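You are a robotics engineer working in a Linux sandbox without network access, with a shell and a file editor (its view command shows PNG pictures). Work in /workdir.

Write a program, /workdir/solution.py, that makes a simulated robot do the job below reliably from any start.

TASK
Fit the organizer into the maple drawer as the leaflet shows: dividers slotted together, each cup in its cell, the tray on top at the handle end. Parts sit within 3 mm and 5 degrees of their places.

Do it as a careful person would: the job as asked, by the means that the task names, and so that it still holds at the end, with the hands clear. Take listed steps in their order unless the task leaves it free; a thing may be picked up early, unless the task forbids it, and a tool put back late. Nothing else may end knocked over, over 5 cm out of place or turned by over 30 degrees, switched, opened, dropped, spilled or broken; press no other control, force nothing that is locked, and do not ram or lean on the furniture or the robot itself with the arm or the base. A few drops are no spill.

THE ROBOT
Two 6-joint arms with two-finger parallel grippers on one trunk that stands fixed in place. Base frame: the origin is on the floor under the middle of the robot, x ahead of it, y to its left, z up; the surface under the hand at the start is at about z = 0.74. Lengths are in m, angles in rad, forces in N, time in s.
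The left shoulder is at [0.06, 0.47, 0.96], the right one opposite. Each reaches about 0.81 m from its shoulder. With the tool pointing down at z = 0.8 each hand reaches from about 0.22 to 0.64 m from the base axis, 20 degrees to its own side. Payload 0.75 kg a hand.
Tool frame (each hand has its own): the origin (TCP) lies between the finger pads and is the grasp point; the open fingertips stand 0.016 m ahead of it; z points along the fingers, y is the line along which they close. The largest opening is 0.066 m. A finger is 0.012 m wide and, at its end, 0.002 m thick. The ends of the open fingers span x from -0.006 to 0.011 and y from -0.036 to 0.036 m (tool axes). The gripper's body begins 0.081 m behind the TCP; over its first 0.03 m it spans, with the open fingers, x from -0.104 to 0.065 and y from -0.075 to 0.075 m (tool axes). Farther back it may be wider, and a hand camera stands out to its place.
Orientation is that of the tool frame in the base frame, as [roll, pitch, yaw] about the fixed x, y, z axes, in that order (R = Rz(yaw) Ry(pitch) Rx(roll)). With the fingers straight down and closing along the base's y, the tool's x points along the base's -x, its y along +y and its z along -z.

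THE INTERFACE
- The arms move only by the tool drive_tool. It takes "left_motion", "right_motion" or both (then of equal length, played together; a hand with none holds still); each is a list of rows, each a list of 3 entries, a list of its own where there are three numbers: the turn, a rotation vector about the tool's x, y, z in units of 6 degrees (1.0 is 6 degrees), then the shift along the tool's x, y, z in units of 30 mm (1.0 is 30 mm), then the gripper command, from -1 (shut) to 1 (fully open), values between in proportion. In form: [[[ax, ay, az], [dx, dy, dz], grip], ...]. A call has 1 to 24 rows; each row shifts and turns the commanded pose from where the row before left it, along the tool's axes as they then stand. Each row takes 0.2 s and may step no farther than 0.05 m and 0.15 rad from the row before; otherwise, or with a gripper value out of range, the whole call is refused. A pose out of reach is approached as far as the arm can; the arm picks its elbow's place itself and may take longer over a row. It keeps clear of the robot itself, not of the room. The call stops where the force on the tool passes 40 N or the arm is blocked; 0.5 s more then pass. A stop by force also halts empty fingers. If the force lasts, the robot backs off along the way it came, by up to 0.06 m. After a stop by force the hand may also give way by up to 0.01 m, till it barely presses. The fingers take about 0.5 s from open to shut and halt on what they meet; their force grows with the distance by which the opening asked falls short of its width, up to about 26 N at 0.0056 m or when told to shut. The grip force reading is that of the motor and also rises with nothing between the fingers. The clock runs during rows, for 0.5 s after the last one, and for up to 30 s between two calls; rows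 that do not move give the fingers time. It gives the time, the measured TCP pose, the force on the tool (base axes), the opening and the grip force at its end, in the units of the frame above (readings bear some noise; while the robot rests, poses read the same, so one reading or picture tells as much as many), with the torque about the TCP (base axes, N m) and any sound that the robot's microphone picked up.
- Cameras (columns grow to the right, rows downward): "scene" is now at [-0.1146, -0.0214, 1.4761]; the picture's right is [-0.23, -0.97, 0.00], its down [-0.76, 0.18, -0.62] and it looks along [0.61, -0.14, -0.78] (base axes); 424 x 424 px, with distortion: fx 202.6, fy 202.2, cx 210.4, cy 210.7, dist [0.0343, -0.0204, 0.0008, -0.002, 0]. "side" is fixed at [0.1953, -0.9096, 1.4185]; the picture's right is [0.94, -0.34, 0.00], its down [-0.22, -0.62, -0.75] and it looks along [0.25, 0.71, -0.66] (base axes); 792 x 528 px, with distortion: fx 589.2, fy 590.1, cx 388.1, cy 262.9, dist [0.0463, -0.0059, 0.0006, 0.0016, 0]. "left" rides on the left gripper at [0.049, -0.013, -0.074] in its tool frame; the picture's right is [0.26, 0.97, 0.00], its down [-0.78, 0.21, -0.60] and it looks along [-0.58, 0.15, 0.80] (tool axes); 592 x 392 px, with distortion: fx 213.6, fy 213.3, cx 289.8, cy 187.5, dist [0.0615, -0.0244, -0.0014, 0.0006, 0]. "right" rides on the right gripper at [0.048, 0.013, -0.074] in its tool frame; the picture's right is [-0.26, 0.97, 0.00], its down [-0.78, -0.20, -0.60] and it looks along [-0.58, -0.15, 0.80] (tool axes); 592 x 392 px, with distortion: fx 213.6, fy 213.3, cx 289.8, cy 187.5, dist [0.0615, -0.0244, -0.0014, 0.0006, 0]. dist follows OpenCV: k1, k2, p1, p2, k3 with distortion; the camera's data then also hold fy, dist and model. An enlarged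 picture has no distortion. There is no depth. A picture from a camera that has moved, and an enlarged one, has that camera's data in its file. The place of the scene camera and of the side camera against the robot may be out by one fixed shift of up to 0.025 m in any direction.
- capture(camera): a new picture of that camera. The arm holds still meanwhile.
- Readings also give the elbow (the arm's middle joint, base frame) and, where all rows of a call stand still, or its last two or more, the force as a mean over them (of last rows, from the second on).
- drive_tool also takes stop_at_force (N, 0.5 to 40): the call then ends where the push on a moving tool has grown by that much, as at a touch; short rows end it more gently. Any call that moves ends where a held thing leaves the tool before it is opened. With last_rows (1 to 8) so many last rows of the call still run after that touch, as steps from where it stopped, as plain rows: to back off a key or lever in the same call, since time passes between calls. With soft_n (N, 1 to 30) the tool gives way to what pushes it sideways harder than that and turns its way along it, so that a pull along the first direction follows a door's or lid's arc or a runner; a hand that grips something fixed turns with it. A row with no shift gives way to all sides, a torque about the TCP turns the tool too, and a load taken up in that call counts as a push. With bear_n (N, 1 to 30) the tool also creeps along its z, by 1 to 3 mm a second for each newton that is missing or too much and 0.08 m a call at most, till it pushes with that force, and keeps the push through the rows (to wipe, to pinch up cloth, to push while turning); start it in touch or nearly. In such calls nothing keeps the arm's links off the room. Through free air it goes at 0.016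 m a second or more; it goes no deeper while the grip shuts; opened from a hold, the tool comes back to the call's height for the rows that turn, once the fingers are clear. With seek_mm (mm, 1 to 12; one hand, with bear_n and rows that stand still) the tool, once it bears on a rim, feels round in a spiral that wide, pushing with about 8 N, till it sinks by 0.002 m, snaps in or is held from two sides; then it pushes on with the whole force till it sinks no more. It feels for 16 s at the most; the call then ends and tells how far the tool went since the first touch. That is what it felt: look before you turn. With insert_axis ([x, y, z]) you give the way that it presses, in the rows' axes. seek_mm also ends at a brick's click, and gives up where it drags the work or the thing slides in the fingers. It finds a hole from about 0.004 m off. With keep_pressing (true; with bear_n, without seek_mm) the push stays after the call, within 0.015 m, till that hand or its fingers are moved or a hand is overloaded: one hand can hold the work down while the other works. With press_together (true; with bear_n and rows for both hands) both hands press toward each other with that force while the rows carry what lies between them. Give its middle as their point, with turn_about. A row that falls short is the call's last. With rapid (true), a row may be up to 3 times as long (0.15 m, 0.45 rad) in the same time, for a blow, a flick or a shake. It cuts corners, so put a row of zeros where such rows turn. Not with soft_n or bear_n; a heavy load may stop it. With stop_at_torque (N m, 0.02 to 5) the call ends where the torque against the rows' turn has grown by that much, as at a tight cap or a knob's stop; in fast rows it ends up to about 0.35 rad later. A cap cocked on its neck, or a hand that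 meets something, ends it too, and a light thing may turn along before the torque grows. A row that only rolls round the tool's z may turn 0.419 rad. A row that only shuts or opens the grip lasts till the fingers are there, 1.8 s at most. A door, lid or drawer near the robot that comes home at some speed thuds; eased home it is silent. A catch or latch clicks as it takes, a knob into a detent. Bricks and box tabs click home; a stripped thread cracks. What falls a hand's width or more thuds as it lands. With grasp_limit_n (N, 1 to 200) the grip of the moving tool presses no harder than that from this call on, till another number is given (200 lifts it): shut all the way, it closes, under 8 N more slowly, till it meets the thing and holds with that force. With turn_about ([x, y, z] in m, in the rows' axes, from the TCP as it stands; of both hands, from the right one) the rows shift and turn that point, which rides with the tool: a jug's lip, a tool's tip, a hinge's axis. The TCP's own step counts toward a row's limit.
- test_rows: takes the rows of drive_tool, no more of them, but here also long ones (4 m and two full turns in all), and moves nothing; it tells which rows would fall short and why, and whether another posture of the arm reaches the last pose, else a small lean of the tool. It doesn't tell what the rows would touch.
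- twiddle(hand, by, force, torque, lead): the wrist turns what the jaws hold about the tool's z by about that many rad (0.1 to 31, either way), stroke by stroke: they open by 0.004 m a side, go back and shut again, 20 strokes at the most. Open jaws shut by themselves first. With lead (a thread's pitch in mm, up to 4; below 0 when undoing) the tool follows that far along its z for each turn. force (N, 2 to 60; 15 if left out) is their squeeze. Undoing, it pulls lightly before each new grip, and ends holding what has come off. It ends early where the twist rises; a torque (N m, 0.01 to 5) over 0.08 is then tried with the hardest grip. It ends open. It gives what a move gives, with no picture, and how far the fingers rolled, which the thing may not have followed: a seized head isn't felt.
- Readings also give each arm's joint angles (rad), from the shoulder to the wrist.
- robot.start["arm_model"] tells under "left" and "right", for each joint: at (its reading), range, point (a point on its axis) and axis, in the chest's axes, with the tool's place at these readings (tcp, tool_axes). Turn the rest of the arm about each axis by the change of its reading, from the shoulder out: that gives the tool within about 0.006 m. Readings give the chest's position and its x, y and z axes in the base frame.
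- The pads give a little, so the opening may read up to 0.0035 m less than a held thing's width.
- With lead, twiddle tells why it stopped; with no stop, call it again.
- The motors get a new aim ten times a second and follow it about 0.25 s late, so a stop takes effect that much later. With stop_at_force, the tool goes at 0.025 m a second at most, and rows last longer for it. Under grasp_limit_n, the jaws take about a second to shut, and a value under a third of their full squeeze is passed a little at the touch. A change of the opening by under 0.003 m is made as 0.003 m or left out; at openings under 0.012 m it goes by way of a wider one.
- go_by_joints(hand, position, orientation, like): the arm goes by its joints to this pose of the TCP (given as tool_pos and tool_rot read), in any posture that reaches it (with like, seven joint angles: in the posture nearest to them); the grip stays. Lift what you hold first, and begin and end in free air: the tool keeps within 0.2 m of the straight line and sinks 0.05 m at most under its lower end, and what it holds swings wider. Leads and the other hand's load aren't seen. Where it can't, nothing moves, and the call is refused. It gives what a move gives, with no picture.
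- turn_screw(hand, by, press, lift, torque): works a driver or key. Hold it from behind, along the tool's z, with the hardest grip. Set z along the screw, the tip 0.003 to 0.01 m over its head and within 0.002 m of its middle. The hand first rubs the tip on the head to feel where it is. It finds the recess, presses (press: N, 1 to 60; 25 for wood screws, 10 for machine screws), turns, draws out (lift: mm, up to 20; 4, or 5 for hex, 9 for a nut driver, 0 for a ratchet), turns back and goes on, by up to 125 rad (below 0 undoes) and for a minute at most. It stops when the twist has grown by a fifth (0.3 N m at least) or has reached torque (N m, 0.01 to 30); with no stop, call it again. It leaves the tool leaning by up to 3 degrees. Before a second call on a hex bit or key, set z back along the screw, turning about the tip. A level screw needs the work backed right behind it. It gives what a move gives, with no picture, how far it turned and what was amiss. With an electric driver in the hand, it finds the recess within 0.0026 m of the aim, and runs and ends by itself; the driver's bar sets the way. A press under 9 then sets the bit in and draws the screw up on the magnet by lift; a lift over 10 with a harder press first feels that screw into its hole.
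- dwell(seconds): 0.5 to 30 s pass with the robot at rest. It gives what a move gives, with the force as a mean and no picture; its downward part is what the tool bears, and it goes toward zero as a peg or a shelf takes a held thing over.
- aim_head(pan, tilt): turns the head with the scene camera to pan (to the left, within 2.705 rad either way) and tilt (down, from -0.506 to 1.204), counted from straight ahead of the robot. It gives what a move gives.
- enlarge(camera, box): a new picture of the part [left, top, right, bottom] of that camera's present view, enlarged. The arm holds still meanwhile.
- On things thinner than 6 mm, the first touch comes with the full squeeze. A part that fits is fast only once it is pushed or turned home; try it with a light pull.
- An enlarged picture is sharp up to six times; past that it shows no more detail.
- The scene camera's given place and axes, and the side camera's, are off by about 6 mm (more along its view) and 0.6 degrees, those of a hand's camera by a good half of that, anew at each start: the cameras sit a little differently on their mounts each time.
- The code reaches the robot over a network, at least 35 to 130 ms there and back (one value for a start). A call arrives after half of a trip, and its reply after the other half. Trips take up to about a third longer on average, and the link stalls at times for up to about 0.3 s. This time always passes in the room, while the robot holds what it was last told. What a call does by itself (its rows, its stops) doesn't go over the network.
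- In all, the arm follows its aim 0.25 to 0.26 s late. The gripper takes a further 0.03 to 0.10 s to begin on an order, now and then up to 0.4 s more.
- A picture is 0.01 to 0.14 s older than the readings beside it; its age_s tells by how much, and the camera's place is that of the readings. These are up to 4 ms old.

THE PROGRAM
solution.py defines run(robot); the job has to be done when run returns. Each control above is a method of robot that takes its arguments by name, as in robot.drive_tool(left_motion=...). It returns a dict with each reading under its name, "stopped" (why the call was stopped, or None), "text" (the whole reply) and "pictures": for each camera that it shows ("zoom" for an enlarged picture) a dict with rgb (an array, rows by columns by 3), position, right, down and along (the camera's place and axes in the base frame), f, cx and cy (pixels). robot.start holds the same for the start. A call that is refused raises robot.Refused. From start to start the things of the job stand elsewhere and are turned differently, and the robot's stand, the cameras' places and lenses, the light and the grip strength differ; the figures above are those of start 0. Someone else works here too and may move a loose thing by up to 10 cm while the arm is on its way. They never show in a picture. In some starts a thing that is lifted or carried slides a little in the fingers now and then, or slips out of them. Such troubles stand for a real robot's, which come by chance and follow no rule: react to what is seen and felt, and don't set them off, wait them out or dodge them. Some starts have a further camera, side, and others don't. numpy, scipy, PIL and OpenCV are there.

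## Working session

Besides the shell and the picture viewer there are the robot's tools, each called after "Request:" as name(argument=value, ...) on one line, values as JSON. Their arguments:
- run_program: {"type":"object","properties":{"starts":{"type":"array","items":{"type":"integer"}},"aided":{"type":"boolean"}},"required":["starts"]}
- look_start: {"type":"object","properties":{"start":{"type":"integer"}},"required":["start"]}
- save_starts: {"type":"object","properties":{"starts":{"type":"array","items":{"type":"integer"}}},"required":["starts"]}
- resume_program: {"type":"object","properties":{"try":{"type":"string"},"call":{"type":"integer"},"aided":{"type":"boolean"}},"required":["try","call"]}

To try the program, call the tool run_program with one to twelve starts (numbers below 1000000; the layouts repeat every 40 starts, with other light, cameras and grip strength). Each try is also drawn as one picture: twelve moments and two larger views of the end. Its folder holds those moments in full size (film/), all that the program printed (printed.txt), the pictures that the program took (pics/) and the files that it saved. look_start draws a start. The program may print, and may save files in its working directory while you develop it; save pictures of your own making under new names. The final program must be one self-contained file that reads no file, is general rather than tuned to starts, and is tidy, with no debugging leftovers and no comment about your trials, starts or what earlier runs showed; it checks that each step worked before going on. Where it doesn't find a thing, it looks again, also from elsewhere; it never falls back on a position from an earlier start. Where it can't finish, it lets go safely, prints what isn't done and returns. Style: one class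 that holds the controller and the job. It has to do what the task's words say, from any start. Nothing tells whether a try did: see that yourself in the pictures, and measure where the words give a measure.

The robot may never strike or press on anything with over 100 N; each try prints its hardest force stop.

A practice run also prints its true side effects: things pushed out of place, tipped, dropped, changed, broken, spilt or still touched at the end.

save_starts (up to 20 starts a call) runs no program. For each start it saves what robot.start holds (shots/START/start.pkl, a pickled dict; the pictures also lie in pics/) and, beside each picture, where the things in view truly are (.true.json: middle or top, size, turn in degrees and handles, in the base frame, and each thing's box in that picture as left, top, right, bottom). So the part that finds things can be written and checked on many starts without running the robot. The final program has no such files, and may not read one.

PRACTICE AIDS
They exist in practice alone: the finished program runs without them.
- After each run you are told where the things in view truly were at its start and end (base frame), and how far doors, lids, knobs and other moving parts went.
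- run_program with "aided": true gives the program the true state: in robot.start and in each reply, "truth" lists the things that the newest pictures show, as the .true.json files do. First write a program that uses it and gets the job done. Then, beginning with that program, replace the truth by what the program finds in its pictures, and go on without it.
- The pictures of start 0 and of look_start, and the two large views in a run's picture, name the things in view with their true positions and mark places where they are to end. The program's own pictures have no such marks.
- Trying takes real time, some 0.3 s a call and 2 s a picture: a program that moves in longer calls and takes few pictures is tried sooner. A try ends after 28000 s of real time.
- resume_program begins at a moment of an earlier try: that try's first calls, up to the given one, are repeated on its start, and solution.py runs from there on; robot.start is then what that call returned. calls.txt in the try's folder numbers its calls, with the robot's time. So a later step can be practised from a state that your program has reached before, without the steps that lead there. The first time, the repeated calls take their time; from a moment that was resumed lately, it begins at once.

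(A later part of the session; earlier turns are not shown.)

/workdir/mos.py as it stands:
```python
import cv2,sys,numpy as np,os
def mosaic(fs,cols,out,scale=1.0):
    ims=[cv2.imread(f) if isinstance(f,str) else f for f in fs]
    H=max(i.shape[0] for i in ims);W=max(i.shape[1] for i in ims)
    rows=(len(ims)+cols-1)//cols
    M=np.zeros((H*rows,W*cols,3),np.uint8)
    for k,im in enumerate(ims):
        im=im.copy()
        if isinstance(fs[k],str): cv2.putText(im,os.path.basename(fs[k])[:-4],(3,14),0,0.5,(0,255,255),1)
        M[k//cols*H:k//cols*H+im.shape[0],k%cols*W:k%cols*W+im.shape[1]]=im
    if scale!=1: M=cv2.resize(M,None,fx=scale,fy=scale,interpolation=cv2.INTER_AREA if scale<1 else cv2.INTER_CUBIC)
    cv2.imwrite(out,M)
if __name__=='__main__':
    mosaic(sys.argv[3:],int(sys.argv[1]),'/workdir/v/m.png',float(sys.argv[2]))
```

```bash
cd /workdir; cat src/z_dev.py; cat dev/lib.py; ls dev
```

```text
# ======================= development only
import pickle, time, traceback, sys, os
np.set_printoptions(suppress=True, linewidth=220, precision=2)
_LOG = open('dev.txt', 'w')
_STATE = Record(calls=0, truth=None, n=0, t=0, fits=[], moves=[], snaps=[], looks=[])
def dlog(*a):
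    print(f'[{_STATE.calls}]', *a, file=_LOG, flush=True)
def _bare(r): return {a: (b if a != 'pictures' else {c: {d: e for d, e in p.items() if d != 'rgb'} for c, p in b.items()}) for a, b in r.items()}
class _Rec:
    def __init__(s, robot):
        s._r = robot; s.start = robot.start; s.Refused = robot.Refused; s.log = []
    def __getattr__(s, name):
        def call(**k):
            r = getattr(s._r, name)(**k); _STATE.calls += 1
            if r.get('truth') and r.get('pictures'): _STATE.truth = r['truth']
            _STATE.t = r.get('time_s', _STATE.t); _STATE.reply = r
            for p in (r.get('pictures') or {}).values(): p['call'] = _STATE.calls
            s.log.append((name, k, _bare(r)))
            odd = [l for l in r.get('text', '').split('\n') if any(w in l for w in ('reach', 'short', 'sound', 'heard', 'thud'))]
            if r.get('stopped') or odd: dlog('REPLY', name, r.get('stopped'), '|', odd)
            return r
        return call
_KIND = {'maple drawer case': 'drawer', 'long divider': 'long', 'cross divider': 'cross', 'blue organizer cup': 'blue', 'white organizer cup': 'white', 'sliding top tray': 'tray', 'divider board': 'rack'}
def _wrap(name, after=None, before=None):
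    old = getattr(Fitter, name)
    def new(self, *a, **k):
        t0 = time.time(); pre = before(self, *a, **k) if before else None
        r = old(self, *a, **k)
        if after: after(self, r, time.time() - t0, pre, *a, **k)
        return r
    setattr(Fitter, name, new)
def _tw(t): return str(np.round(t / spread(1, 1), 1))
def _short(n): return ''.join(w[0] for w in n.split()) if ' ' in n else n
_fit = fit
def fit(view, *a, **k):
    r = _fit(view, *a, **k); _STATE.fits.append(r)
    return r
def _draw(v, r):
    scale = 1.5 if v.rgb.shape[1] < 700 else 1
    im = cv2.resize(v.rgb[..., ::-1], None, fx=scale, fy=scale, interpolation=cv2.INTER_CUBIC)
    m = cv2.resize(v.free.astype(np.uint8), None, fx=scale, fy=scale, interpolation=cv2.INTER_NEAREST)
    cv2.drawContours(im, cv2.findContours(m, cv2.RETR_LIST, cv2.CHAIN_APPROX_SIMPLE)[0], -1, (255, 128, 0), 1)
    if r is not None:
        for u, n, g in zip(r.edges.pixel, r.edges.normal, r.good):
            t = n[::-1] * [1, -1]; a = (u + .5 - 2 * t) * scale - .5; b = (u + .5 + 2 * t) * scale - .5
            cv2.line(im, tuple((a * 16).astype(int).tolist()), tuple((b * 16).astype(int).tolist()), (0, 255, 0) if g else (0, 0, 255), 1, cv2.LINE_AA, 4)
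    return im
def _true(self, n):
    if not _STATE.truth: return ''
    T = _STATE.truth['things'] if isinstance(_STATE.truth, dict) else _STATE.truth
    c = self.corners(n).mean(0) if n != 'drawer' else apply(self.pose(n), np.array([-.0275, 0, .05]))
    t = min((t for t in T if _KIND.get(t['name']) == self.kind[n]), key=lambda t: np.linalg.norm(c - t['centre']), default=None)
    return '' if t is None else f" vs truth {np.round((c - t['centre']) * 1e3).astype(int)} tilt {t.get('tilt')}"
def _rel(self, n):
    if n in PLAN and 'drawer' not in self.lost:
        t = offset(np.eye(4), inv(self.nearest_place(n)) @ self.pose(n))
        if np.abs(t[:2]).max() < .03:
            J = adjoint(inv(self.pose(n))) @ (self.influence(n) - self.influence('drawer'))
            return ' rel ' + _tw(t) + ' sd ' + str(np.round(np.sqrt(np.diag(J @ self.covariance @ J.T)) / spread(1, 1), 1))
    return ''
def _m0(self, *a, **k): _STATE.fits = []
def _m1(self, r, dt, pre, camera, view, names, *a, **k):
    f = _STATE.fits[-1] if _STATE.fits[-1] is not None and names[0] in r[1] else _STATE.fits[0]
    _STATE.looks.append((camera, view, f, r, self.local))
_wrap('measure', _m1, _m0)
ESTIMATE = ('parent', 'local', 'slack', 'covariance')
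def _snap(self): return deepcopy({k: vars(self)[k] for k in (*ESTIMATE, 'angles', 'width', 'lost', 'eyes', 'keep_out', 'grip', 'opening', 'focus', 'attempt')})
def _w0(self, pictures, names, *a, **k):
    _STATE.looks = []; return _snap(self)
def _w1(self, r, dt, pre, pictures, names, guesses, *a, **k):
    n = names[0]; L = _STATE.looks; m = max(len(pictures), 1); chosen = sorted(min((L[i:i + m] for i in range(0, len(L), m)), key=lambda g: np.abs(g[-1][4][n] - self.local[n]).sum(), default=[]), key=lambda l: ['scene', 'left', 'right'].index(l[0]))
    merits = [round(sum(l[3][1].get(x, 0) for l in L[i:i + m] for x in [n, *self.riders(n)])) for i in range(0, len(L), m)]
    if chosen:
        ims = [_draw(v, f) for _, v, f, _, _ in chosen]; H = max(i.shape[0] for i in ims)
        cv2.imwrite(f'fit{_STATE.calls:03d}.jpg', np.hstack([cv2.copyMakeBorder(i, 0, H - i.shape[0], 0, 0, 0) for i in ims]), [cv2.IMWRITE_JPEG_QUALITY, 80])
    dlog(f'  look {dt:.1f}s', ' | '.join(c + ' ' + ' '.join(f'{_short(x)}:{s[0]:.2f}/{s[1]}' for x, s in list(rr[0].items())) for c, _, f, rr, _ in chosen).replace('drawer', 'D').replace('scene', 'S').replace('left', 'L').replace('right', 'R'), f'= {r[n]:.2f}',
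         merits, 'inn', _tw(offset(np.eye(4), inv(pre['local'][n]) @ self.local[n])) if n not in self.lost else np.round(self.pose(n)[:3, 3], 3), _rel(self, n), _true(self, n))
    _STATE.snaps.append(dict(call=_STATE.calls, names=list(names), pre=pre, post=_snap(self), pictures={c: {d: e for d, e in p.items() if d != 'rgb'} for c, p in pictures.items()}))
_wrap('weigh', _w1, _w0)
def _f1(self, r, dt, pre, hand, postures, *a, **k):
    c = self.chain[hand]; e = offset(forward(c, postures[-1]), forward(c, self.angles[hand]))
    dlog(f'    mv {hand[0]} n{len(postures)} d{np.linalg.norm(forward(c, postures[-1])[:3, 3] - forward(c, pre)[:3, 3]) * 1e3:.1f} err', np.round(e[:3] * 1e3, 1), 'q', np.round((self.angles[hand] - postures[-1]) * 1e3).astype(int), 'w', self.width[hand])
    _STATE.moves.append((hand, pre, postures[-1], self.angles[hand], len(postures), _STATE.calls, _STATE.t))
_wrap('follow', _f1, lambda self, hand, *a, **k: self.angles[hand].copy())
def _g(g):
    T = g.pose
    return f'tip {np.round(apply(T, FINGERTIP) * 1e3)} z {np.round(T[:3, 2], 2)} w {getattr(g, "width", 0) * 1e3:.0f}'
_wrap('plan', lambda self, r, dt, pre, name: dlog(f'PLAN {name} {dt:.1f}s cost {r.cost:.1f}', r.hand, _g(r.grasp), f'z {r.place[2, 3]:.3f}' if r.meeting is None else f'> {_g(r.second)} at {np.round(r.meeting[:3, 3], 2)}'))
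for _n in ('grasp', 'hand_over', 'put', 'calibrate', 'press', 'locate', 'install', 'inspect', 'set_down', 'forget', 'enter', 'let_go'):
    _wrap(_n, None, lambda self, *a, _n=_n, **k: dlog(_n.upper(), [x for x in a if isinstance(x, (str, bool))], f't={_STATE.t}'))
_wrap('locate', None, lambda self, name, view: _STATE.snaps.append(dict(call=_STATE.calls, locate=name, pre=_snap(self))))
_wrap('calibrate', lambda self, r, dt, pre, hand: dlog('  slack', np.round(self.slack[hand] * 1e3), 'mount', _tw(offset(self.mount[hand], self.local[hand + ' camera'])), 'trim', np.round(self.trim[hand] * 1e3).tolist()))
_wrap('jaws', lambda self, r, dt, pre, hand, o: dlog('    jaws', hand, round(o, 3), self.width[hand]))
_wrap('travel', lambda self, r, dt, pre, hand, goal: dlog(f'    travel {hand} {dt:.1f}s', np.round(goal, 2)))
_print = print
def print(*a, **k):
    _print(*a, **k)
    if 'file' not in k:
        dlog('PRINT', *a); _STATE.n += 1
        if _STATE.n == _LIMIT: raise KeyError('dev abort')
_LIMIT = 7
def run(robot):
    rec = _Rec(robot); t0 = time.time(); c0 = time.process_time()
    f = Fitter(rec)
    try: f.work()
    except Exception:
        dlog(traceback.format_exc()); _print(traceback.format_exc()[-600:])
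    finally:
        print('real', round(time.time() - t0), 'cpu', round(time.process_time() - c0), 'calls', _STATE.calls, 'sim', _STATE.t)
        pickle.dump(dict(log=rec.log, moves=_STATE.moves, snaps=_STATE.snaps, start=_bare(robot.start)), open('log.pkl', 'wb'))
import sys,json,glob,pickle,time,os
sys.path.insert(0,'/workdir')
from mos import mosaic
open('/tmp/sol_lib.py','w').write(''.join(open(_f).read() for _f in sorted(glob.glob('/workdir/src/[a-y]_*.py'))))
exec(compile(open('/tmp/sol_lib.py').read(),'/tmp/sol_lib.py','exec'))
ESTIMATE = ('parent', 'local', 'slack', 'covariance')
np.set_printoptions(suppress=True,linewidth=200,precision=3)
def load(fn):
    p=json.load(open(fn[:-4]+'.json')); p['rgb']=cv2.imread(fn)[...,::-1].copy(); return p
KIND={'maple drawer case':'drawer','long divider':'long','cross divider':'cross','blue organizer cup':'blue','white organizer cup':'white','sliding top tray':'tray','divider board':'rack'}
def tposes(things):
    out=[]
    for t in things:
        k=KIND.get(t['name'])
        if not k: continue
        y=np.radians(t['yaw']+(90 if k=='rack' else 0)); T=flat(*t['centre'][:2],t['centre'][2]-t['size'][2]/2,y)
        if k=='drawer': T=T@frame([.0275,0,0])
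        out.append((k,T))
    return out
def truth(s):
    T={}
    for f in glob.glob(f'/workdir/shots/{s%40}/pics/*.true.json'):
        for t in json.load(open(f))['things']: T[(t['name'],tuple(t['centre']))]=t
    o=tposes([T[k] for k in sorted(T)])
    if not any(k=='rack' for k,_ in o):
        d=[T for k,T in o if k in('long','cross')]; R=d[0].copy(); R[:3,3]=np.mean([T[:3,3] for T in d],0); R[2,3]=.74; o.append(('rack',R))
    return o
def draw(v,r,scale=2):
    im=cv2.resize(v.rgb[...,::-1],None,fx=scale,fy=scale,interpolation=cv2.INTER_CUBIC)
    m=cv2.resize(v.free.astype(np.uint8),None,fx=scale,fy=scale,interpolation=cv2.INTER_NEAREST)
    cs,_=cv2.findContours(m,cv2.RETR_LIST,cv2.CHAIN_APPROX_SIMPLE); cv2.drawContours(im,cs,-1,(255,128,0),1)
    if r is not None:
      for u,n,g in zip(r.edges.pixel,r.edges.normal,r.good):
        t=n[::-1]*[1,-1]; a=(u+.5-2*t)*scale-.5;b=(u+.5+2*t)*scale-.5
        cv2.line(im,tuple((a*16).astype(int).tolist()),tuple((b*16).astype(int).tolist()),(0,255,0) if g else (0,0,255),1,cv2.LINE_AA,4)
    return im
def staged(s):
    """A Fitter with the true layout of a start, arms at rest."""
    st=pickle.load(open(f'/workdir/shots/{s}/start.pkl','rb')); f=Fitter(Record(start=st)); t=dict(truth(s))
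    for h in HANDS: f.angles[h]=inverse(f.chain[h], pointing(WATCH_FROM[h], (0.5, -0.08, TABLE_Z)))
    for n in ('drawer','rack','white cup','blue cup','tray'): f.set(n,None,t[f.kind[n]],spread(1,1))
    f.lost=set(); behind=f.corners('drawer')
    f.keep_out[2:] = [block((behind[:, 0].max() + 0.07, 2), behind[:, 1].mean() + np.array([-0.3, 0.3]), (0, 1.02))]
    return f
def gdesc(g):
    T=g.pose; p=apply(T,FINGERTIP)*1e3
    return f'({p[0]:.0f},{p[1]:.0f} l{np.degrees(np.arcsin(T[0,2]+T[1,2])):.0f} w{g.width*1e3:.0f})'
class Run:
    def __init__(s,d):
        s.d=d='/workdir/runs/'+d; s.L=L=pickle.load(open(d+'/log.pkl','rb')); st=L['start']
        for c,p in st['pictures'].items(): p['rgb']=cv2.imread(f'{d}/pics/000_{c}.png')
        s.f=Fitter(Record(start=st)); s.snaps=L['snaps']
        fs=sorted((f for f in glob.glob(d+'/pics/*.png') if not os.path.basename(f).startswith('000')),key=lambda f:int(os.path.basename(f).split('_')[0]))
        s.files=dict(zip([i+1 for i,l in enumerate(L['log']) if l[2].get('pictures')],fs))
    def pic(s,n):
        p=next(iter(s.L['log'][n-1][2]['pictures'].values())); return dict(p,rgb=cv2.imread(s.files[n])[...,::-1].copy())
    def at(s,call,which='pre'):
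        sn=[x for x in s.snaps if x['call']==call and 'names' in x][0]; vars(s.f).update(deepcopy(sn[which]))
        return s.f,{c:s.pic(p['call']) for c,p in sn['pictures'].items()},sn['names']
cal.pkl
drift.py
lib.py
replay.py
t1.py
t10.py
t11.py
t12.py
t13.py
t14.py
t15.py
t16.py
t17.py
t18.py
t19.py
t2.py
t20.py
t21.py
t22.py
t23.py
t24.py
t25.py
t26.py
t27.py
t28.py
t29.py
t3.py
t4.py
t5.py
t6.py
t7.py
t8.py
t9.py
util.py
vis.py
```

Request:
run_program(starts=[13,17,34,7], aided=true)

```text
start 13: the program ran to its end; ended at 1087 s after 657 calls; force stops 0; side effects: none; picture: runs/016_start13/film.png
truly, at the start (base frame, m): maple drawer case middle [0.561, -0.136, 0.79], turned -89.0 degrees; long divider middle [0.467, 0.292, 0.766], turned -5.0 degrees; cross divider middle [0.461, 0.209, 0.766], turned -5.0 degrees; long divider middle [0.464, 0.25, 0.766], turned -5.0 degrees; cross divider middle [0.457, 0.167, 0.766], turned -5.0 degrees; blue organizer cup middle [0.502, -0.392, 0.776], turned -113.0 degrees; white organizer cup middle [0.364, -0.354, 0.776], turned 104.0 degrees; sliding top tray middle [0.485, -0.536, 0.755], turned 92.0 degrees; divider board middle [0.462, 0.229, 0.75], turned -95.0 degrees
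truly, at the end (base frame, m): maple drawer case middle [0.561, -0.136, 0.79], turned -89.0 degrees; long divider middle [0.596, -0.163, 0.768], turned -89.0 degrees; cross divider middle [0.561, -0.183, 0.768], turned -179.0 degrees; long divider middle [0.526, -0.164, 0.768], turned -89.0 degrees; cross divider middle [0.563, -0.248, 0.768], turned -179.0 degrees; blue organizer cup middle [0.492, -0.215, 0.778], turned -179.0 degrees; white organizer cup middle [0.632, -0.214, 0.778], turned -89.0 degrees; sliding top tray middle [0.56, -0.063, 0.799], turned -89.0 degrees; divider board middle [0.462, 0.23, 0.75], turned -95.0 degrees; cup board middle [0.476, -0.436, 0.743], turned -91.0 degrees
Every part is in its place.
real 1957 cpu 306 calls 657 sim 1086.8

start 17: the program ran to its end; ended at 1041 s after 651 calls; force stops 0; side effects: none; picture: runs/016_start17/film.png
truly, at the start (base frame, m): maple drawer case middle [0.555, -0.071, 0.79], turned -90.0 degrees; long divider middle [0.562, 0.347, 0.766], turned -8.0 degrees; cross divider middle [0.55, 0.264, 0.766], turned -8.0 degrees; long divider middle [0.556, 0.306, 0.766], turned -8.0 degrees; cross divider middle [0.544, 0.222, 0.766], turned -8.0 degrees; blue organizer cup middle [0.689, -0.309, 0.774], turned 176.0 degrees; white organizer cup middle [0.467, -0.327, 0.776], turned -94.0 degrees; sliding top tray middle [0.522, -0.479, 0.757], turned -103.0 degrees; divider board middle [0.553, 0.285, 0.75], turned -98.0 degrees
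truly, at the end (base frame, m): maple drawer case middle [0.555, -0.071, 0.79], turned -90.0 degrees; long divider middle [0.59, -0.098, 0.768], turned -90.0 degrees; cross divider middle [0.555, -0.118, 0.768], turned 180.0 degrees; long divider middle [0.521, -0.098, 0.768], turned -90.0 degrees; cross divider middle [0.555, -0.183, 0.768], turned -180.0 degrees; blue organizer cup middle [0.485, -0.149, 0.778], turned -90.0 degrees; white organizer cup middle [0.626, -0.15, 0.778], turned 90.0 degrees; sliding top tray middle [0.555, 0.003, 0.799], turned -90.0 degrees; cup board middle [0.529, -0.407, 0.743], turned -88.0 degrees; divider board middle [0.553, 0.283, 0.75], turned -98.0 degrees
Every part is in its place.
real 1843 cpu 269 calls 651 sim 1041.2

start 34: the program ran to its end; ended at 772 s after 414 calls; force stops 5, the hardest at 45 N; side effects: none; picture: runs/016_start34/film.png
truly, at the start (base frame, m): maple drawer case middle [0.5, -0.037, 0.79], turned -179.0 degrees; long divider middle [0.509, 0.435, 0.766], turned 11.0 degrees; cross divider middle [0.525, 0.352, 0.766], turned 11.0 degrees; long divider middle [0.517, 0.394, 0.766], turned 11.0 degrees; cross divider middle [0.533, 0.311, 0.766], turned 11.0 degrees; blue organizer cup middle [0.595, -0.26, 0.776], turned -131.0 degrees; white organizer cup middle [0.438, -0.227, 0.776], turned 176.0 degrees; sliding top tray middle [0.531, -0.391, 0.757], turned -133.0 degrees; divider board middle [0.521, 0.373, 0.75], turned -79.0 degrees; cup board middle [0.53, -0.313, 0.743], turned -102.0 degrees
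truly, at the end (base frame, m): maple drawer case middle [0.5, -0.035, 0.79], turned -179.0 degrees; long divider middle [0.473, -0.07, 0.768], turned 1.0 degrees; cross divider middle [0.525, 0.351, 0.766], turned 11.0 degrees; long divider middle [0.473, -0.001, 0.768], turned -179.0 degrees; cross divider middle [0.389, -0.036, 0.786], turned -89.0 degrees; blue organizer cup middle [0.595, -0.26, 0.776], turned -131.0 degrees; white organizer cup middle [0.438, -0.227, 0.776], turned 176.0 degrees; sliding top tray middle [0.531, -0.391, 0.757], turned -133.0 degrees; divider board middle [0.521, 0.372, 0.75], turned -79.0 degrees; cup board middle [0.53, -0.313, 0.743], turned -102.0 degrees
second long divider: it slipped out of the fingers
first cross divider: stopped in row 14 (right hand): the force on the tool passed its limit at 40 N (the readings are from after the stop); the commanded pose is now the measured one
first cross divider: stopped in row 14 (right hand): the force on the tool passed its limit at 40 N (the readings are from after the stop); the commanded pose is now the measured one
first cross divider: stopped in row 13 (right hand): the force on the tool passed its limit at 44 N (the readings are from after the stop); the commanded pose is now the measured one
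first cross divider: stopped in row 14 (right hand): the force on the tool passed its limit at 43 N (the readings are from after the stop); the commanded pose is now the measured one
first cross divider: stopped in row 11 (right hand): the force on the tool passed its limit at 45 N (the readings are from after the stop); the commanded pose is now the measured one
Not done: first cross divider, second cross divider, white cup, blue cup, tray
Traceback (most recent call last):
  File "solution.py", line 1590, in run
    try: f.work()
         ~~~~~~^^
  File "solution.py", line 1479, in work
    print("Not done: " + ", ".join(self.undone()) if self.undone() else "Every part is in its place.")
    ~~~~~^^^^^^^^^^^^^^^^^^^^^^^^^^^^^^^^^^^^^^^^^^^^^^^^^^^^^^^^^^^^^^^^^^^^^^^^^^^^^^^^^^^^^^^^^^^^^
  File "solution.py", line 1585, in print
    if _STATE.n == _LIMIT: raise KeyError('dev abort')
                           ^^^^^^^^^^^^^^^^^^^^^^^^^^^
KeyError: 'dev abort'

real 1255 cpu 198 calls 414 sim 772.2

start 7: the program ran to its end; ended at 1191 s after 844 calls; force stops 0; side effects: none; picture: runs/016_start7/film.png
truly, at the start (base frame, m): maple drawer case middle [0.525, -0.065, 0.79], turned 107.0 degrees; long divider middle [0.557, 0.348, 0.766], turned -9.0 degrees; cross divider middle [0.545, 0.264, 0.766], turned -9.0 degrees; long divider middle [0.551, 0.306, 0.766], turned -9.0 degrees; cross divider middle [0.538, 0.223, 0.766], turned -9.0 degrees; blue organizer cup middle [0.64, -0.362, 0.776], turned 169.0 degrees; white organizer cup middle [0.461, -0.34, 0.776], turned 64.0 degrees; sliding top tray middle [0.493, -0.487, 0.756], turned -99.0 degrees; divider board middle [0.548, 0.285, 0.75], turned -99.0 degrees
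truly, at the end (base frame, m): maple drawer case middle [0.525, -0.065, 0.79], turned 107.0 degrees; long divider middle [0.557, 0.348, 0.766], turned -8.0 degrees; cross divider middle [0.545, 0.264, 0.766], turned -9.0 degrees; long divider middle [0.381, 0.351, 0.76], turned -90.0 degrees; cross divider middle [0.538, 0.223, 0.766], turned -9.0 degrees; blue organizer cup middle [0.64, -0.362, 0.776], turned 169.0 degrees; white organizer cup middle [0.461, -0.34, 0.776], turned 64.0 degrees; sliding top tray middle [0.493, -0.487, 0.756], turned -99.0 degrees; divider board middle [0.548, 0.285, 0.75], turned -99.0 degrees; cup board middle [0.592, -0.415, 0.743], turned -101.0 degrees
Not done: first long divider, second long divider, first cross divider, second cross divider, white cup, blue cup, tray
real 2181 cpu 199 calls 844 sim 1190.5
```

```bash
cd /workdir; cut -c1-250 runs/016_start34/dev.txt | grep -v ' mv \|travel\|jaws' | sed -n 12,200p
```

```text
[22]   look 0.1s R D:0.87/167 = 0.84 [104] inn [ 1.9 -0.6  0.1  0.  -0.  -0.3]   vs truth [-7 -5  0] tilt 0
[24]   look 0.1s R D:0.82/258 = 0.79 [138] inn [-0.2 -1.2  0.1  0.  -0.  -0. ]   vs truth [-6 -3  0] tilt 0
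[27]   look 0.1s R D:0.92/130 = 0.88 [92] inn [-0.3 -1.   0.1  0.   0.  -0. ]   vs truth [-6 -2  0] tilt 0
[29]   slack [-30.  -8.  12.  53.  47. -27.] mount [-0.2  0.5 -1.5  0.  -0.  -0. ] trim [[2.0, -7.0, 2.0, -1.0, 1.0, 1.0], [-1.0, -5.0, -2.0, 2.0, -0.0, 1.0]]
[29] INSTALL ['first long divider'] t=79.0
[32] LOCATE ['rack'] t=79.0
[37]   look 3.7s S rack:0.87/192 fld:0.88/113 sld:0.72/114 fcd:0.88/76 scd:0.93/74 | L rack:0.88/269 fld:0.77/120 sld:0.93/118 fcd:0.71/78 scd:0.53/66 | R rack:0.97/115 fld:0.90/86 sld:0.88/52 fcd:0.99/86 scd:0.98/58 = 0.89 [1027, 747] inn [0.52 0.37
[37] LOCATE ['white cup'] t=92.7
[42]   look 1.5s S wc:0.95/76 | L wc:0.91/85 | R wc:0.86/175 = 0.89 [203, 205, 33, 0] inn [ 0.43 -0.23  0.74]   vs truth [-7 -3 -3] tilt 0
[42] LOCATE ['blue cup'] t=105.2
[47]   look 1.1s S bc:0.88/64 | L bc:0.99/83 | R bc:0.92/145 = 0.92 [204, 204, 204, 0] inn [ 0.59 -0.26  0.74]   vs truth [-5 -4 -3] tilt 0
[47] LOCATE ['tray'] t=113.1
[52]   look 0.6s S tray:0.60/166 | L tray:0.93/166 | R tray:0.60/309 = 0.70 [239] inn [ 0.52 -0.39  0.74]   vs truth [-8 -3 -1] tilt 0
[56]   look 1.2s S tray:0.25/171 | L tray:0.25/210 | R tray:0.23/290 = 0.24 [0, 0] inn [ 0.52 -0.46  0.74]   vs truth [-11 -65  -3] tilt 0
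[61]   look 1.3s S tray:0.43/242 | L tray:0.17/311 | R tray:0.30/254 = 0.29 [0] inn [ 0.26 -0.03  0.74]   vs truth [-269  357   -3] tilt 0
[66]   look 1.4s S tray:0.13/193 | L tray:0.08/275 | R tray:0.17/215 = 0.13 [0, 0] inn [0.25 0.42 0.74]   vs truth [-281  808   -3] tilt 0
[71]   look 3.2s S rack:0.88/204 fld:0.89/116 sld:0.68/114 fcd:0.96/74 scd:0.91/77 | L rack:0.87/276 fld:0.82/118 sld:0.93/121 fcd:0.73/78 scd:0.38/45 | R rack:0.97/118 fld:0.92/95 sld:0.85/60 fcd:0.99/90 scd:0.94/63 = 0.89 [1028, 1027] inn [-0.1 -0.
[71] PLAN first long divider 1.3s cost 0.6 left tip [10.  0. 17.] z [-0.34  0.   -0.94] w 6 z 0.008
[71] GRASP ['first long divider', 'left'] t=148.4
[76]   look 3.1s S rack:0.83/206 fld:0.82/95 sld:0.64/106 fcd:0.92/76 scd:0.89/79 | L rack:0.69/51 fld:0.71/135 sld:0.84/80 fcd:0.74/68 scd:0.94/62 | R rack:0.98/116 fld:0.93/97 sld:0.67/60 fcd:0.99/91 scd:0.94/63 = 0.82 [848, 849] inn [ 1.6 -1.4  0.
[80]   look 1.7s S rack:0.80/201 fld:0.73/85 sld:0.62/87 fcd:0.92/77 scd:0.88/78 | L rack:0.68/44 fld:0.71/127 sld:0.70/92 fcd:0.95/63 scd:0.88/56 | R rack:0.97/117 fld:0.89/91 sld:0.65/57 fcd:0.99/92 scd:0.94/63 = 0.81 [787, 787] inn [-0.  -0.1  0. 
[85]   look 1.3s S rack:0.79/189 fld:0.78/77 sld:0.66/76 fcd:0.92/76 scd:0.81/79 | L rack:0.62/37 fld:0.76/143 sld:0.61/90 fcd:0.93/54 scd:0.87/54 | R rack:0.97/118 fld:0.92/76 sld:0.62/48 fcd:0.97/92 scd:0.90/49 = 0.80 [729, 733] inn [-0.1  0.1  0.1
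[87] PLAN first long divider 0.0s cost 0.3 left tip [11.  0. 17.] z [-0.34 -0.   -0.94] w 0 z 0.008
[87] PUT ['first long divider'] t=173.4
[92]   look 1.9s S fld:0.91/11 D:0.88/384 | L fld:0.55/112 D:0.92/237 | R fld:1.00/44 D:0.86/311 = 0.76 [79, 39] inn [ 0.4  0.1 -0.5  0.1 -0.2  0.4]  rel [  0.7  -1.5 114.9   0.5  -0.5   0.9] sd [0.5 0.2 0.3 0.3 0.1 0.1]  vs truth [-5 -5 -1] tilt 0
[92] ENTER ['first long divider'] t=181.9
[102]   look 1.5s S fld:0.83/6 D:0.85/401 | L fld:0.79/85 D:0.78/268 | R fld:0.67/91 D:0.83/284 = 0.72 [93, 88] inn [ 0.4 -0.   0.2  0.  -0.2 -0.2]  rel [ 0.3  2.5 51.2  0.4  0.2 -0.5] sd [0.2 0.2 0.2 0.3 0.1 0.1]  vs truth [-6 -5 -1] tilt 0
[112]   look 2.4s S fld:0.50/4 D:0.85/419 | L fld:0.79/86 D:0.69/240 | R fld:0.77/86 D:0.81/254 = 0.75 [88, 87] inn [-0.7 -0.1 -0.8 -0.2 -0.  -0.1]  rel [ 0.8 -0.6 26.1  0.3  0.   0.3] sd [0.3 0.2 0.2 0.3 0.1 0.1]  vs truth [-6 -5 -1] tilt 0
[116]   look 1.6s S fld:0.67/3 D:0.87/421 | L fld:0.84/82 D:0.60/230 | R fld:0.82/83 D:0.81/256 = 0.81 [91, 96] inn [-0.4 -0.  -0.5 -0.1  0.   0.1]  rel [-0.5 -0.4 20.5  0.1  0.2  0.1] sd [0.3 0.2 0.2 0.2 0.1 0.1]  vs truth [-5 -5 -1] tilt 0
[120]   look 2.0s S fld:0.25/4 D:0.89/429 | L fld:0.84/82 D:0.64/229 | R fld:0.83/81 D:0.78/256 = 0.80 [85, 87] inn [ 2.3 -0.1  0.1 -0.1  0.6  0.2]  rel [ 1.2  0.3 15.8  0.1  0.7  0.1] sd [0.3 0.2 0.2 0.2 0.1 0.1]  vs truth [-7 -5 -1] tilt 1
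[120] LET_GO ['first long divider', 'drawer'] t=214.1
[125] INSPECT ['first long divider'] t=228.2
[129]   look 3.2s S fld:0.93/30 D:0.90/527 | L fld:0.91/108 D:0.86/344 | R fld:0.87/39 D:0.83/289 = 0.89 [113, 127, 135] inn [ -0.6  -0.4 -16.7  -0.6  -0.5  -0.1]  rel [ 0.5  0.  -1.  -0.5  0.1  0. ] sd [0.2 0.4 0.2 0.5 0.1 0.1]  vs truth [-7 -5 -1] 
[129] INSTALL ['second long divider'] t=230.1
[134]   look 2.3s S rack:0.86/232 sld:0.69/114 fcd:0.89/76 scd:0.94/78 | L rack:0.87/271 sld:0.92/125 fcd:0.68/80 scd:0.70/33 | R rack:0.98/128 sld:0.79/67 fcd:0.96/89 scd:0.95/59 = 0.89 [874, 875] inn [ 0.   0.4 -0.  -0.  -0.   0. ]   vs truth [-1 -
[134] PLAN second long divider 7.6s cost 5.1 left tip [-90.   0.  17.] z [ 0.26  0.   -0.97] w 6 > tip [10.  0. 17.] z [-0.34  0.   -0.94] w 6 at [ 0.29 -0.04  0.9 ]
[134] GRASP ['second long divider', 'left'] t=239.7
[140]   look 2.3s S rack:0.84/231 sld:0.71/80 fcd:0.91/76 scd:0.92/79 | L rack:0.79/92 sld:0.71/124 fcd:0.98/133 scd:0.69/118 | R rack:0.96/126 sld:0.78/74 fcd:0.97/90 scd:0.93/60 = 0.85 [772, 773] inn [-0.4 -0.5  0.   0.  -0.   0. ]   vs truth [-2 -
[144]   look 2.1s S rack:0.83/229 sld:0.75/73 fcd:0.91/76 scd:0.92/79 | L rack:0.85/144 sld:0.76/133 fcd:0.99/83 scd:0.95/128 | R rack:0.96/124 sld:0.85/67 fcd:0.98/90 scd:0.93/60 = 0.87 [804, 804] inn [-0.1  0.   0.  -0.   0.  -0. ]   vs truth [-2 -
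[149]   look 2.1s S rack:0.82/221 sld:0.71/76 fcd:0.91/76 scd:0.91/78 | L rack:0.78/105 sld:0.73/139 fcd:0.98/41 scd:0.93/108 | R rack:0.95/129 sld:0.72/60 fcd:0.96/91 scd:0.95/60 = 0.84 [741, 742] inn [ 0.1 -0.   0.   0.   0.   0. ]   vs truth [-2 -
[151] REPLY drive_tool stopped in row 10 (left hand): the held thing left the tool; the commanded pose is now the measured one | []
[151] FORGET ['second long divider'] t=275.4
[151] PRINT second long divider: it slipped out of the fingers
[154] INSTALL ['second long divider'] t=285.6
[158] LOCATE ['second long divider'] t=287.4
[162]   look 0.8s S sld:0.56/106 | L sld:0.39/106 | R sld:0.40/123 = 0.44 [63] inn [0.51 0.27 0.75]   vs truth [  19 -158    6] tilt 0
[166]   look 2.9s S sld:0.14/115 | L sld:0.09/133 | R sld:0.25/100 = 0.16 [0, 0, 0, 0, 0] inn [0.37 0.34 0.74]   vs truth [-119  -86   -3] tilt 0
[171]   look 2.8s S sld:0.33/94 | L sld:0.25/118 | R sld:0.45/130 = 0.34 [0, 41, 26, 36, 0] inn [0.62 0.29 0.76]   vs truth [ 130 -144   11] tilt 0
[176]   look 2.8s S sld:0.31/108 | L sld:0.54/116 | R sld:0.45/94 = 0.43 [0, 41, 0, 0, 43] inn [0.41 0.41 0.74]   vs truth [-82 -18  -7] tilt 0
[180]   look 4.6s S sld:0.64/112 | L sld:0.83/117 | R sld:0.74/42 = 0.73 [121, 105, 122, 105, 97, 100, 105, 111, 121, 134] inn [0.48 0.42 0.75]   vs truth [-11 -11   8] tilt 0
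[184]   look 5.2s S sld:0.30/113 | L sld:0.05/138 | R sld:0.34/79 = 0.23 [0, 0, 0, 0, 0, 0, 0, 0, 0, 0] inn [0.36 0.25 0.77]   vs truth [-112 -176   -7] tilt 0
[188]   look 1.8s S sld:0.34/124 | L sld:0.16/193 | R sld:0.14/96 = 0.21 [0, 0] inn [0.34 0.33 0.77]   vs truth [-130  -95   -7] tilt 0
[192]   look 5.8s S sld:0.23/110 | L sld:0.13/171 | R sld:0.21/47 = 0.19 [0, 0, 0, 0, 0, 0, 0, 0, 0, 0] inn [0.34 0.4  0.77]   vs truth [-138  -32   -7] tilt 0
[196]   look 0.9s S sld:0.62/126 | L sld:0.81/135 | R sld:0.55/101 = 0.65 [148, 149] inn [ 0.8  0.  -0.   0.   0.1 -0.1]   vs truth [-12 -11   7] tilt 0
[196] PLAN second long divider 9.6s cost 5.0 left tip [-50.   0.  17.] z [ 0.42  0.   -0.91] w 6 > tip [30.  0. 17.] z [-0.26  0.   -0.97] w 6 at [ 0.26 -0.09  0.91]
[196] GRASP ['second long divider', 'left'] t=359.4
[201]   look 0.7s S sld:0.57/114 | L sld:0.78/138 | R sld:0.45/103 = 0.59 [44, 83] inn [-7.2 -1.5 -2.2  0.1 -0.3  0.4]   vs truth [-5 -8  5] tilt 0
[205]   look 0.5s S sld:0.59/107 | L sld:0.72/136 | R sld:0.49/103 = 0.59 [115, 105] inn [-0.4  0.  -0.6  0.  -0.  -0.1]   vs truth [-5 -8  5] tilt 0
[209]   look 0.6s S sld:0.57/98 | L sld:0.77/133 | R sld:0.44/82 = 0.58 [83, 78] inn [ 0.1  0.   0.3 -0.1  0.  -0. ]   vs truth [-5 -8  5] tilt 0
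[211] PLAN second long divider 2.1s cost 5.8 left tip [-50.  -0.  17.] z [ 0.42 -0.   -0.91] w 0 > tip [30.  0. 17.] z [-0.34  0.   -0.94] w 6 at [ 0.31 -0.01  0.91]
[211] HAND_OVER ['second long divider'] t=384.1
[215]   look 0.9s S sld:0.78/107 | L sld:0.64/74 | R sld:0.36/175 = 0.58 [80, 81] inn [-2.   0.2 -3.8  0.1 -0.  -0. ]   vs truth [-7 -4  0] tilt 2
[215] GRASP ['second long divider', 'right'] t=391.0
[221]   look 0.6s S sld:0.76/102 | L sld:0.52/60 | R sld:0.54/133 = 0.60 [107, 109] inn [-0.6 -0.2 -0.1 -0.2 -0.4 -0.1]   vs truth [-7 -4  0] tilt 2
[226]   look 0.8s S sld:0.74/81 | L sld:0.48/58 | R sld:0.51/132 = 0.57 [92, 70] inn [ 0.2  0.2 -0.   0.2 -0.1  0.1]   vs truth [-6 -4 -1] tilt 2
[232]   look 0.7s S sld:0.39/70 | L sld:0.62/78 | R sld:0.55/137 = 0.51 [34, 65] inn [-4.7  1.5  2.9  1.5 -1.8  0.4]   vs truth [-5  1  3] tilt 2
[238] PLAN second long divider 0.0s cost 0.1 right tip [30.  0. 18.] z [-0.34  0.   -0.94] w 0 z 0.008
[238] PUT ['second long divider'] t=423.6
[245]   look 3.7s S sld:0.69/13 D:0.84/390 | L sld:0.67/49 D:0.81/302 | R sld:0.55/83 D:0.92/226 = 0.61 [66, 45] inn [-0.6 -1.3 -3.2  0.1  1.1  0.3]  rel [ -0.1   0.4 112.5  -0.2   0.7   0.3] sd [0.4 0.2 0.2 0.3 0.1 0.1]  vs truth [-2 -5  0] tilt 1
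[245] ENTER ['second long divider'] t=442.0
[255]   look 2.9s S sld:0.38/8 D:0.87/402 | L sld:0.63/75 D:0.78/279 | R sld:0.63/62 D:0.85/249 = 0.60 [61, 48] inn [-0.8 -0.1 -1.2 -0.1  0.1  0.1]  rel [-5.7  2.6 48.8 -0.4  0.8 -0.6] sd [0.6 0.2 0.2 0.3 0.1 0.1]  vs truth [-1 -5 -1] tilt 1
[265]   look 2.2s S sld:0.62/8 D:0.86/416 | L sld:0.64/87 D:0.81/260 | R sld:0.62/65 D:0.84/250 = 0.62 [65, 67] inn [ 0.3  0.2 -0.1 -0.  -0.8 -0.2]  rel [-5.3 -0.2 33.3 -0.4  0.3 -0.2] sd [0.4 0.2 0.2 0.2 0.1 0.1]  vs truth [ 0 -6  0] tilt 1
[269]   look 2.3s S sld:0.33/6 D:0.89/421 | L sld:0.65/83 D:0.78/276 | R sld:0.55/65 D:0.81/242 = 0.58 [58, 54] inn [ 0.8  0.1 -0.7  0.1 -1.  -0.1]  rel [-4.9  0.3 25.  -0.5 -0.  -0.1] sd [0.4 0.2 0.2 0.2 0.1 0.1]  vs truth [-1 -5 -1] tilt 1
[269] LET_GO ['second long divider', 'drawer'] t=473.5
[274] INSPECT ['second long divider'] t=487.8
[277]   look 5.1s S sld:0.83/54 D:0.92/520 | L sld:0.78/60 D:0.84/342 | R sld:0.76/68 D:0.89/295 = 0.78 [112, 53, 116] inn [  5.   -0.  -26.4   0.6   0.1   0.1]  rel [ 0.   0.  -1.4  0.1  0.1  0. ] sd [0.4 0.3 0.1 0.5 0.1 0.1]  vs truth [-6 -6 -1] ti
[277] INSTALL ['first cross divider'] t=487.8
[282]   look 2.2s S rack:0.88/288 fcd:0.93/76 scd:0.92/78 | L rack:0.91/304 fcd:0.73/79 scd:0.76/37 | R rack:0.97/176 fcd:0.97/89 scd:0.59/61 = 0.91 [809, 808] inn [-0.1 -1.2  0.   0.  -0.  -0.1]   vs truth [-2 -6  1] tilt 0
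[282] PLAN first cross divider 3.0s cost 0.2 left tip [ 0.  0. 17.] z [ 0.26  0.   -0.97] w 6 z 0.008
[282] GRASP ['first cross divider', 'left'] t=498.2
[288]   look 2.2s S rack:0.72/218 fcd:0.75/55 scd:0.74/31 | L rack:0.90/115 fcd:0.68/119 scd:0.92/72 | R rack:0.90/177 fcd:0.96/89 scd:0.70/61 = 0.83 [543, 543] inn [ 0.   0.1 -0.   0.   0.   0. ]   vs truth [-2 -6  1] tilt 0
[292]   look 1.2s S rack:0.72/203 fcd:0.69/42 scd:0.57/21 | L rack:0.81/108 fcd:0.61/126 scd:0.92/66 | R rack:0.93/167 fcd:0.90/87 scd:0.64/50 = 0.81 [483, 486] inn [-0.1  0.  -0.   0.   0.  -0. ]   vs truth [-3 -6  1] tilt 0
[296]   look 1.2s S rack:0.72/204 fcd:0.62/26 scd:0.57/14 | L rack:0.76/70 fcd:0.63/135 scd:0.87/61 | R rack:0.91/161 fcd:0.88/75 scd:0.60/45 = 0.78 [451, 454] inn [0.1 0.  0.  0.  0.  0. ]   vs truth [-2 -6  1] tilt 0
[298] PLAN first cross divider 0.0s cost 0.0 left tip [ 1. -0. 16.] z [ 0.26  0.   -0.97] w 0 z 0.008
[298] PUT ['first cross divider'] t=525.3
[305]   look 2.2s S fcd:0.88/78 D:0.86/355 | L fcd:0.76/75 D:0.88/213 | R fcd:0.59/27 D:0.91/281 = 0.76 [50, 106] inn [-0.8 -0.1 -7.9  0.2  2.1  0.1]  rel [ -0.8  -0.7 109.8   0.1   2.    0.3] sd [0.2 0.2 0.3 0.2 0.2 0.1]  vs truth [-7 -5  0] tilt 2
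[305] ENTER ['first cross divider'] t=541.0
[313]   look 1.4s S fcd:0.88/67 D:0.87/369 | L fcd:0.75/68 D:0.85/161 | R fcd:0.55/22 D:0.87/261 = 0.75 [88, 82] inn [ 0.3 -0.   0.8 -0.1  0.3 -0.2]  rel [ 0.6  2.4 50.9 -0.4  0.2  0. ] sd [0.2 0.2 0.3 0.2 0.2 0.1]  vs truth [-6 -5  0] tilt 0
[322]   look 1.4s S fcd:0.91/58 D:0.88/383 | L fcd:0.70/71 D:0.78/159 | R fcd:0.50/20 D:0.88/256 = 0.75 [76, 75] inn [ 0.3  0.   0.5 -0.  -0.1  0.1]  rel [ 0.8 -0.1 30.5 -0.3 -0.2  0.4] sd [0.3 0.2 0.3 0.2 0.2 0.1]  vs truth [-7 -5  0] tilt 1
[326]   look 1.2s S fcd:0.87/55 D:0.91/388 | L fcd:0.68/71 D:0.60/159 | R fcd:0.53/15 D:0.88/254 = 0.73 [69, 69] inn [2.2 0.1 0.3 0.  0.1 0.1]  rel [ 2.7 -0.8 19.7 -0.2  0.2  0. ] sd [0.6 0.2 0.3 0.2 0.2 0.1]  vs truth [-7 -7  0] tilt 0
[330]   look 1.3s S fcd:0.87/55 D:0.90/384 | L fcd:0.63/68 D:0.66/161 | R fcd:0.53/15 D:0.88/256 = 0.71 [65, 70] inn [-2.2 -0.1  0.4 -0.2 -0.1  0.1]  rel [ 0.7 -0.8 19.3 -0.7 -0.3  0.1] sd [0.5 0.2 0.3 0.2 0.2 0.1]  vs truth [-7 -5  1] tilt 1
[330] LET_GO ['first cross divider', 'drawer'] t=568.1
[335] INSPECT ['first cross divider'] t=582.2
[338]   look 3.3s S fcd:0.94/82 D:0.92/507 | L fcd:0.80/35 D:0.90/327 | R fcd:0.73/30 D:0.91/277 = 0.83 [0, 81, 81] inn [ 2.   1.  -1.5  0.7 -1.8 -0.1]  rel [ 2.7  0.2 17.9 -0.  -2.1 -0. ] sd [0.4 0.3 0.4 0.3 0.3 0.2]  vs truth [-7 -6  0] tilt 2
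[338] INSTALL ['first cross divider'] t=582.2
[338] PRESS ['first cross divider'] t=582.2
[344] REPLY drive_tool stopped in row 14 (right hand): the force on the tool passed its limit at 40 N (the readings are from after the stop); the commanded pose is now the measured one | []
[344] PRINT first cross divider: stopped in row 14 (right hand): the force on the tool passed its limit at 40 N (the readings are from after the stop); the commanded pose is now the measured one
[348] INSTALL ['first cross divider'] t=612.2
[348] PRESS ['first cross divider'] t=612.2
[353] REPLY drive_tool stopped in row 14 (right hand): the force on the tool passed its limit at 40 N (the readings are from after the stop); the commanded pose is now the measured one | []
[353] PRINT first cross divider: stopped in row 14 (right hand): the force on the tool passed its limit at 40 N (the readings are from after the stop); the commanded pose is now the measured one
[356] INSTALL ['first cross divider'] t=633.8
[356] PRESS ['first cross divider'] t=633.8
[361] REPLY drive_tool stopped in row 13 (right hand): the force on the tool passed its limit at 44 N (the readings are from after the stop); the commanded pose is now the measured one | []
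[361] PRINT first cross divider: stopped in row 13 (right hand): the force on the tool passed its limit at 44 N (the readings are from after the stop); the commanded pose is now the measured one
[364] INSTALL ['first cross divider'] t=655.2
[364] PRESS ['first cross divider'] t=655.2
[370] REPLY drive_tool stopped in row 14 (right hand): the force on the tool passed its limit at 43 N (the readings are from after the stop); the commanded pose is now the measured one | []
[370] PRINT first cross divider: stopped in row 14 (right hand): the force on the tool passed its limit at 43 N (the readings are from after the stop); the commanded pose is now the measured one
[373] INSTALL ['first cross divider'] t=678.0
[373] PRESS ['first cross divider'] t=678.0
[384] INSPECT ['first cross divider'] t=704.2
[387]   look 4.5s S fcd:0.95/81 D:0.92/499 | L fcd:0.81/37 D:0.93/299 | R fcd:0.65/34 D:0.92/280 = 0.81 [0, 28, 85] inn [-4.  -0.6  3.3 -3.6  5.  -0.2]  rel [-1.5 -0.4 21.  -3.6  2.9 -0.3] sd [0.3 0.3 0.4 0.3 0.3 0.2]  vs truth [-6 -4  0] tilt 5
[387] INSTALL ['first cross divider'] t=704.2
[387] PRESS ['first cross divider'] t=704.2
[398] INSPECT ['first cross divider'] t=737.2
[401]   look 4.6s S fcd:0.97/80 D:0.92/517 | L fcd:0.78/36 D:0.92/314 | R fcd:0.79/29 D:0.92/274 = 0.85 [0, 26, 85] inn [ 1.5  0.4 -4.5  0.8 -7.1 -0.2]  rel [-0.2 -0.3 16.5 -2.8 -4.2 -0.2] sd [0.4 0.3 0.4 0.3 0.3 0.2]  vs truth [-6 -3  0] tilt 5
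[401] INSTALL ['first cross divider'] t=737.2
[401] PRESS ['first cross divider'] t=737.2
[410] REPLY drive_tool stopped in row 11 (right hand): the force on the tool passed its limit at 45 N (the readings are from after the stop); the commanded pose is now the measured one | []
[410] PRINT first cross divider: stopped in row 11 (right hand): the force on the tool passed its limit at 45 N (the readings are from after the stop); the commanded pose is now the measured one
[414] PRINT Not done: first cross divider, second cross divider, white cup, blue cup, tray
[414] Traceback (most recent call last):
  File "solution.py", line 1590, in run
    try: f.work()
         ~~~~~~^^
  File "solution.py", line 1479, in work
    print("Not done: " + ", ".join(self.undone()) if self.undone() else "Every part is in its place.")
    ~~~~~^^^^^^^^^^^^^^^^^^^^^^^^^^^^^^^^^^^^^^^^^^^^^^^^^^^^^^^^^^^^^^^^^^^^^^^^^^^^^^^^^^^^^^^^^^^^^
  File "solution.py", line 1585, in print
    if _STATE.n == _LIMIT: raise KeyError('dev abort')
                           ^^^^^^^^^^^^^^^^^^^^^^^^^^^
KeyError: 'dev abort'

[414] PRINT real 1255 cpu 198 calls 414 sim 772.2
```

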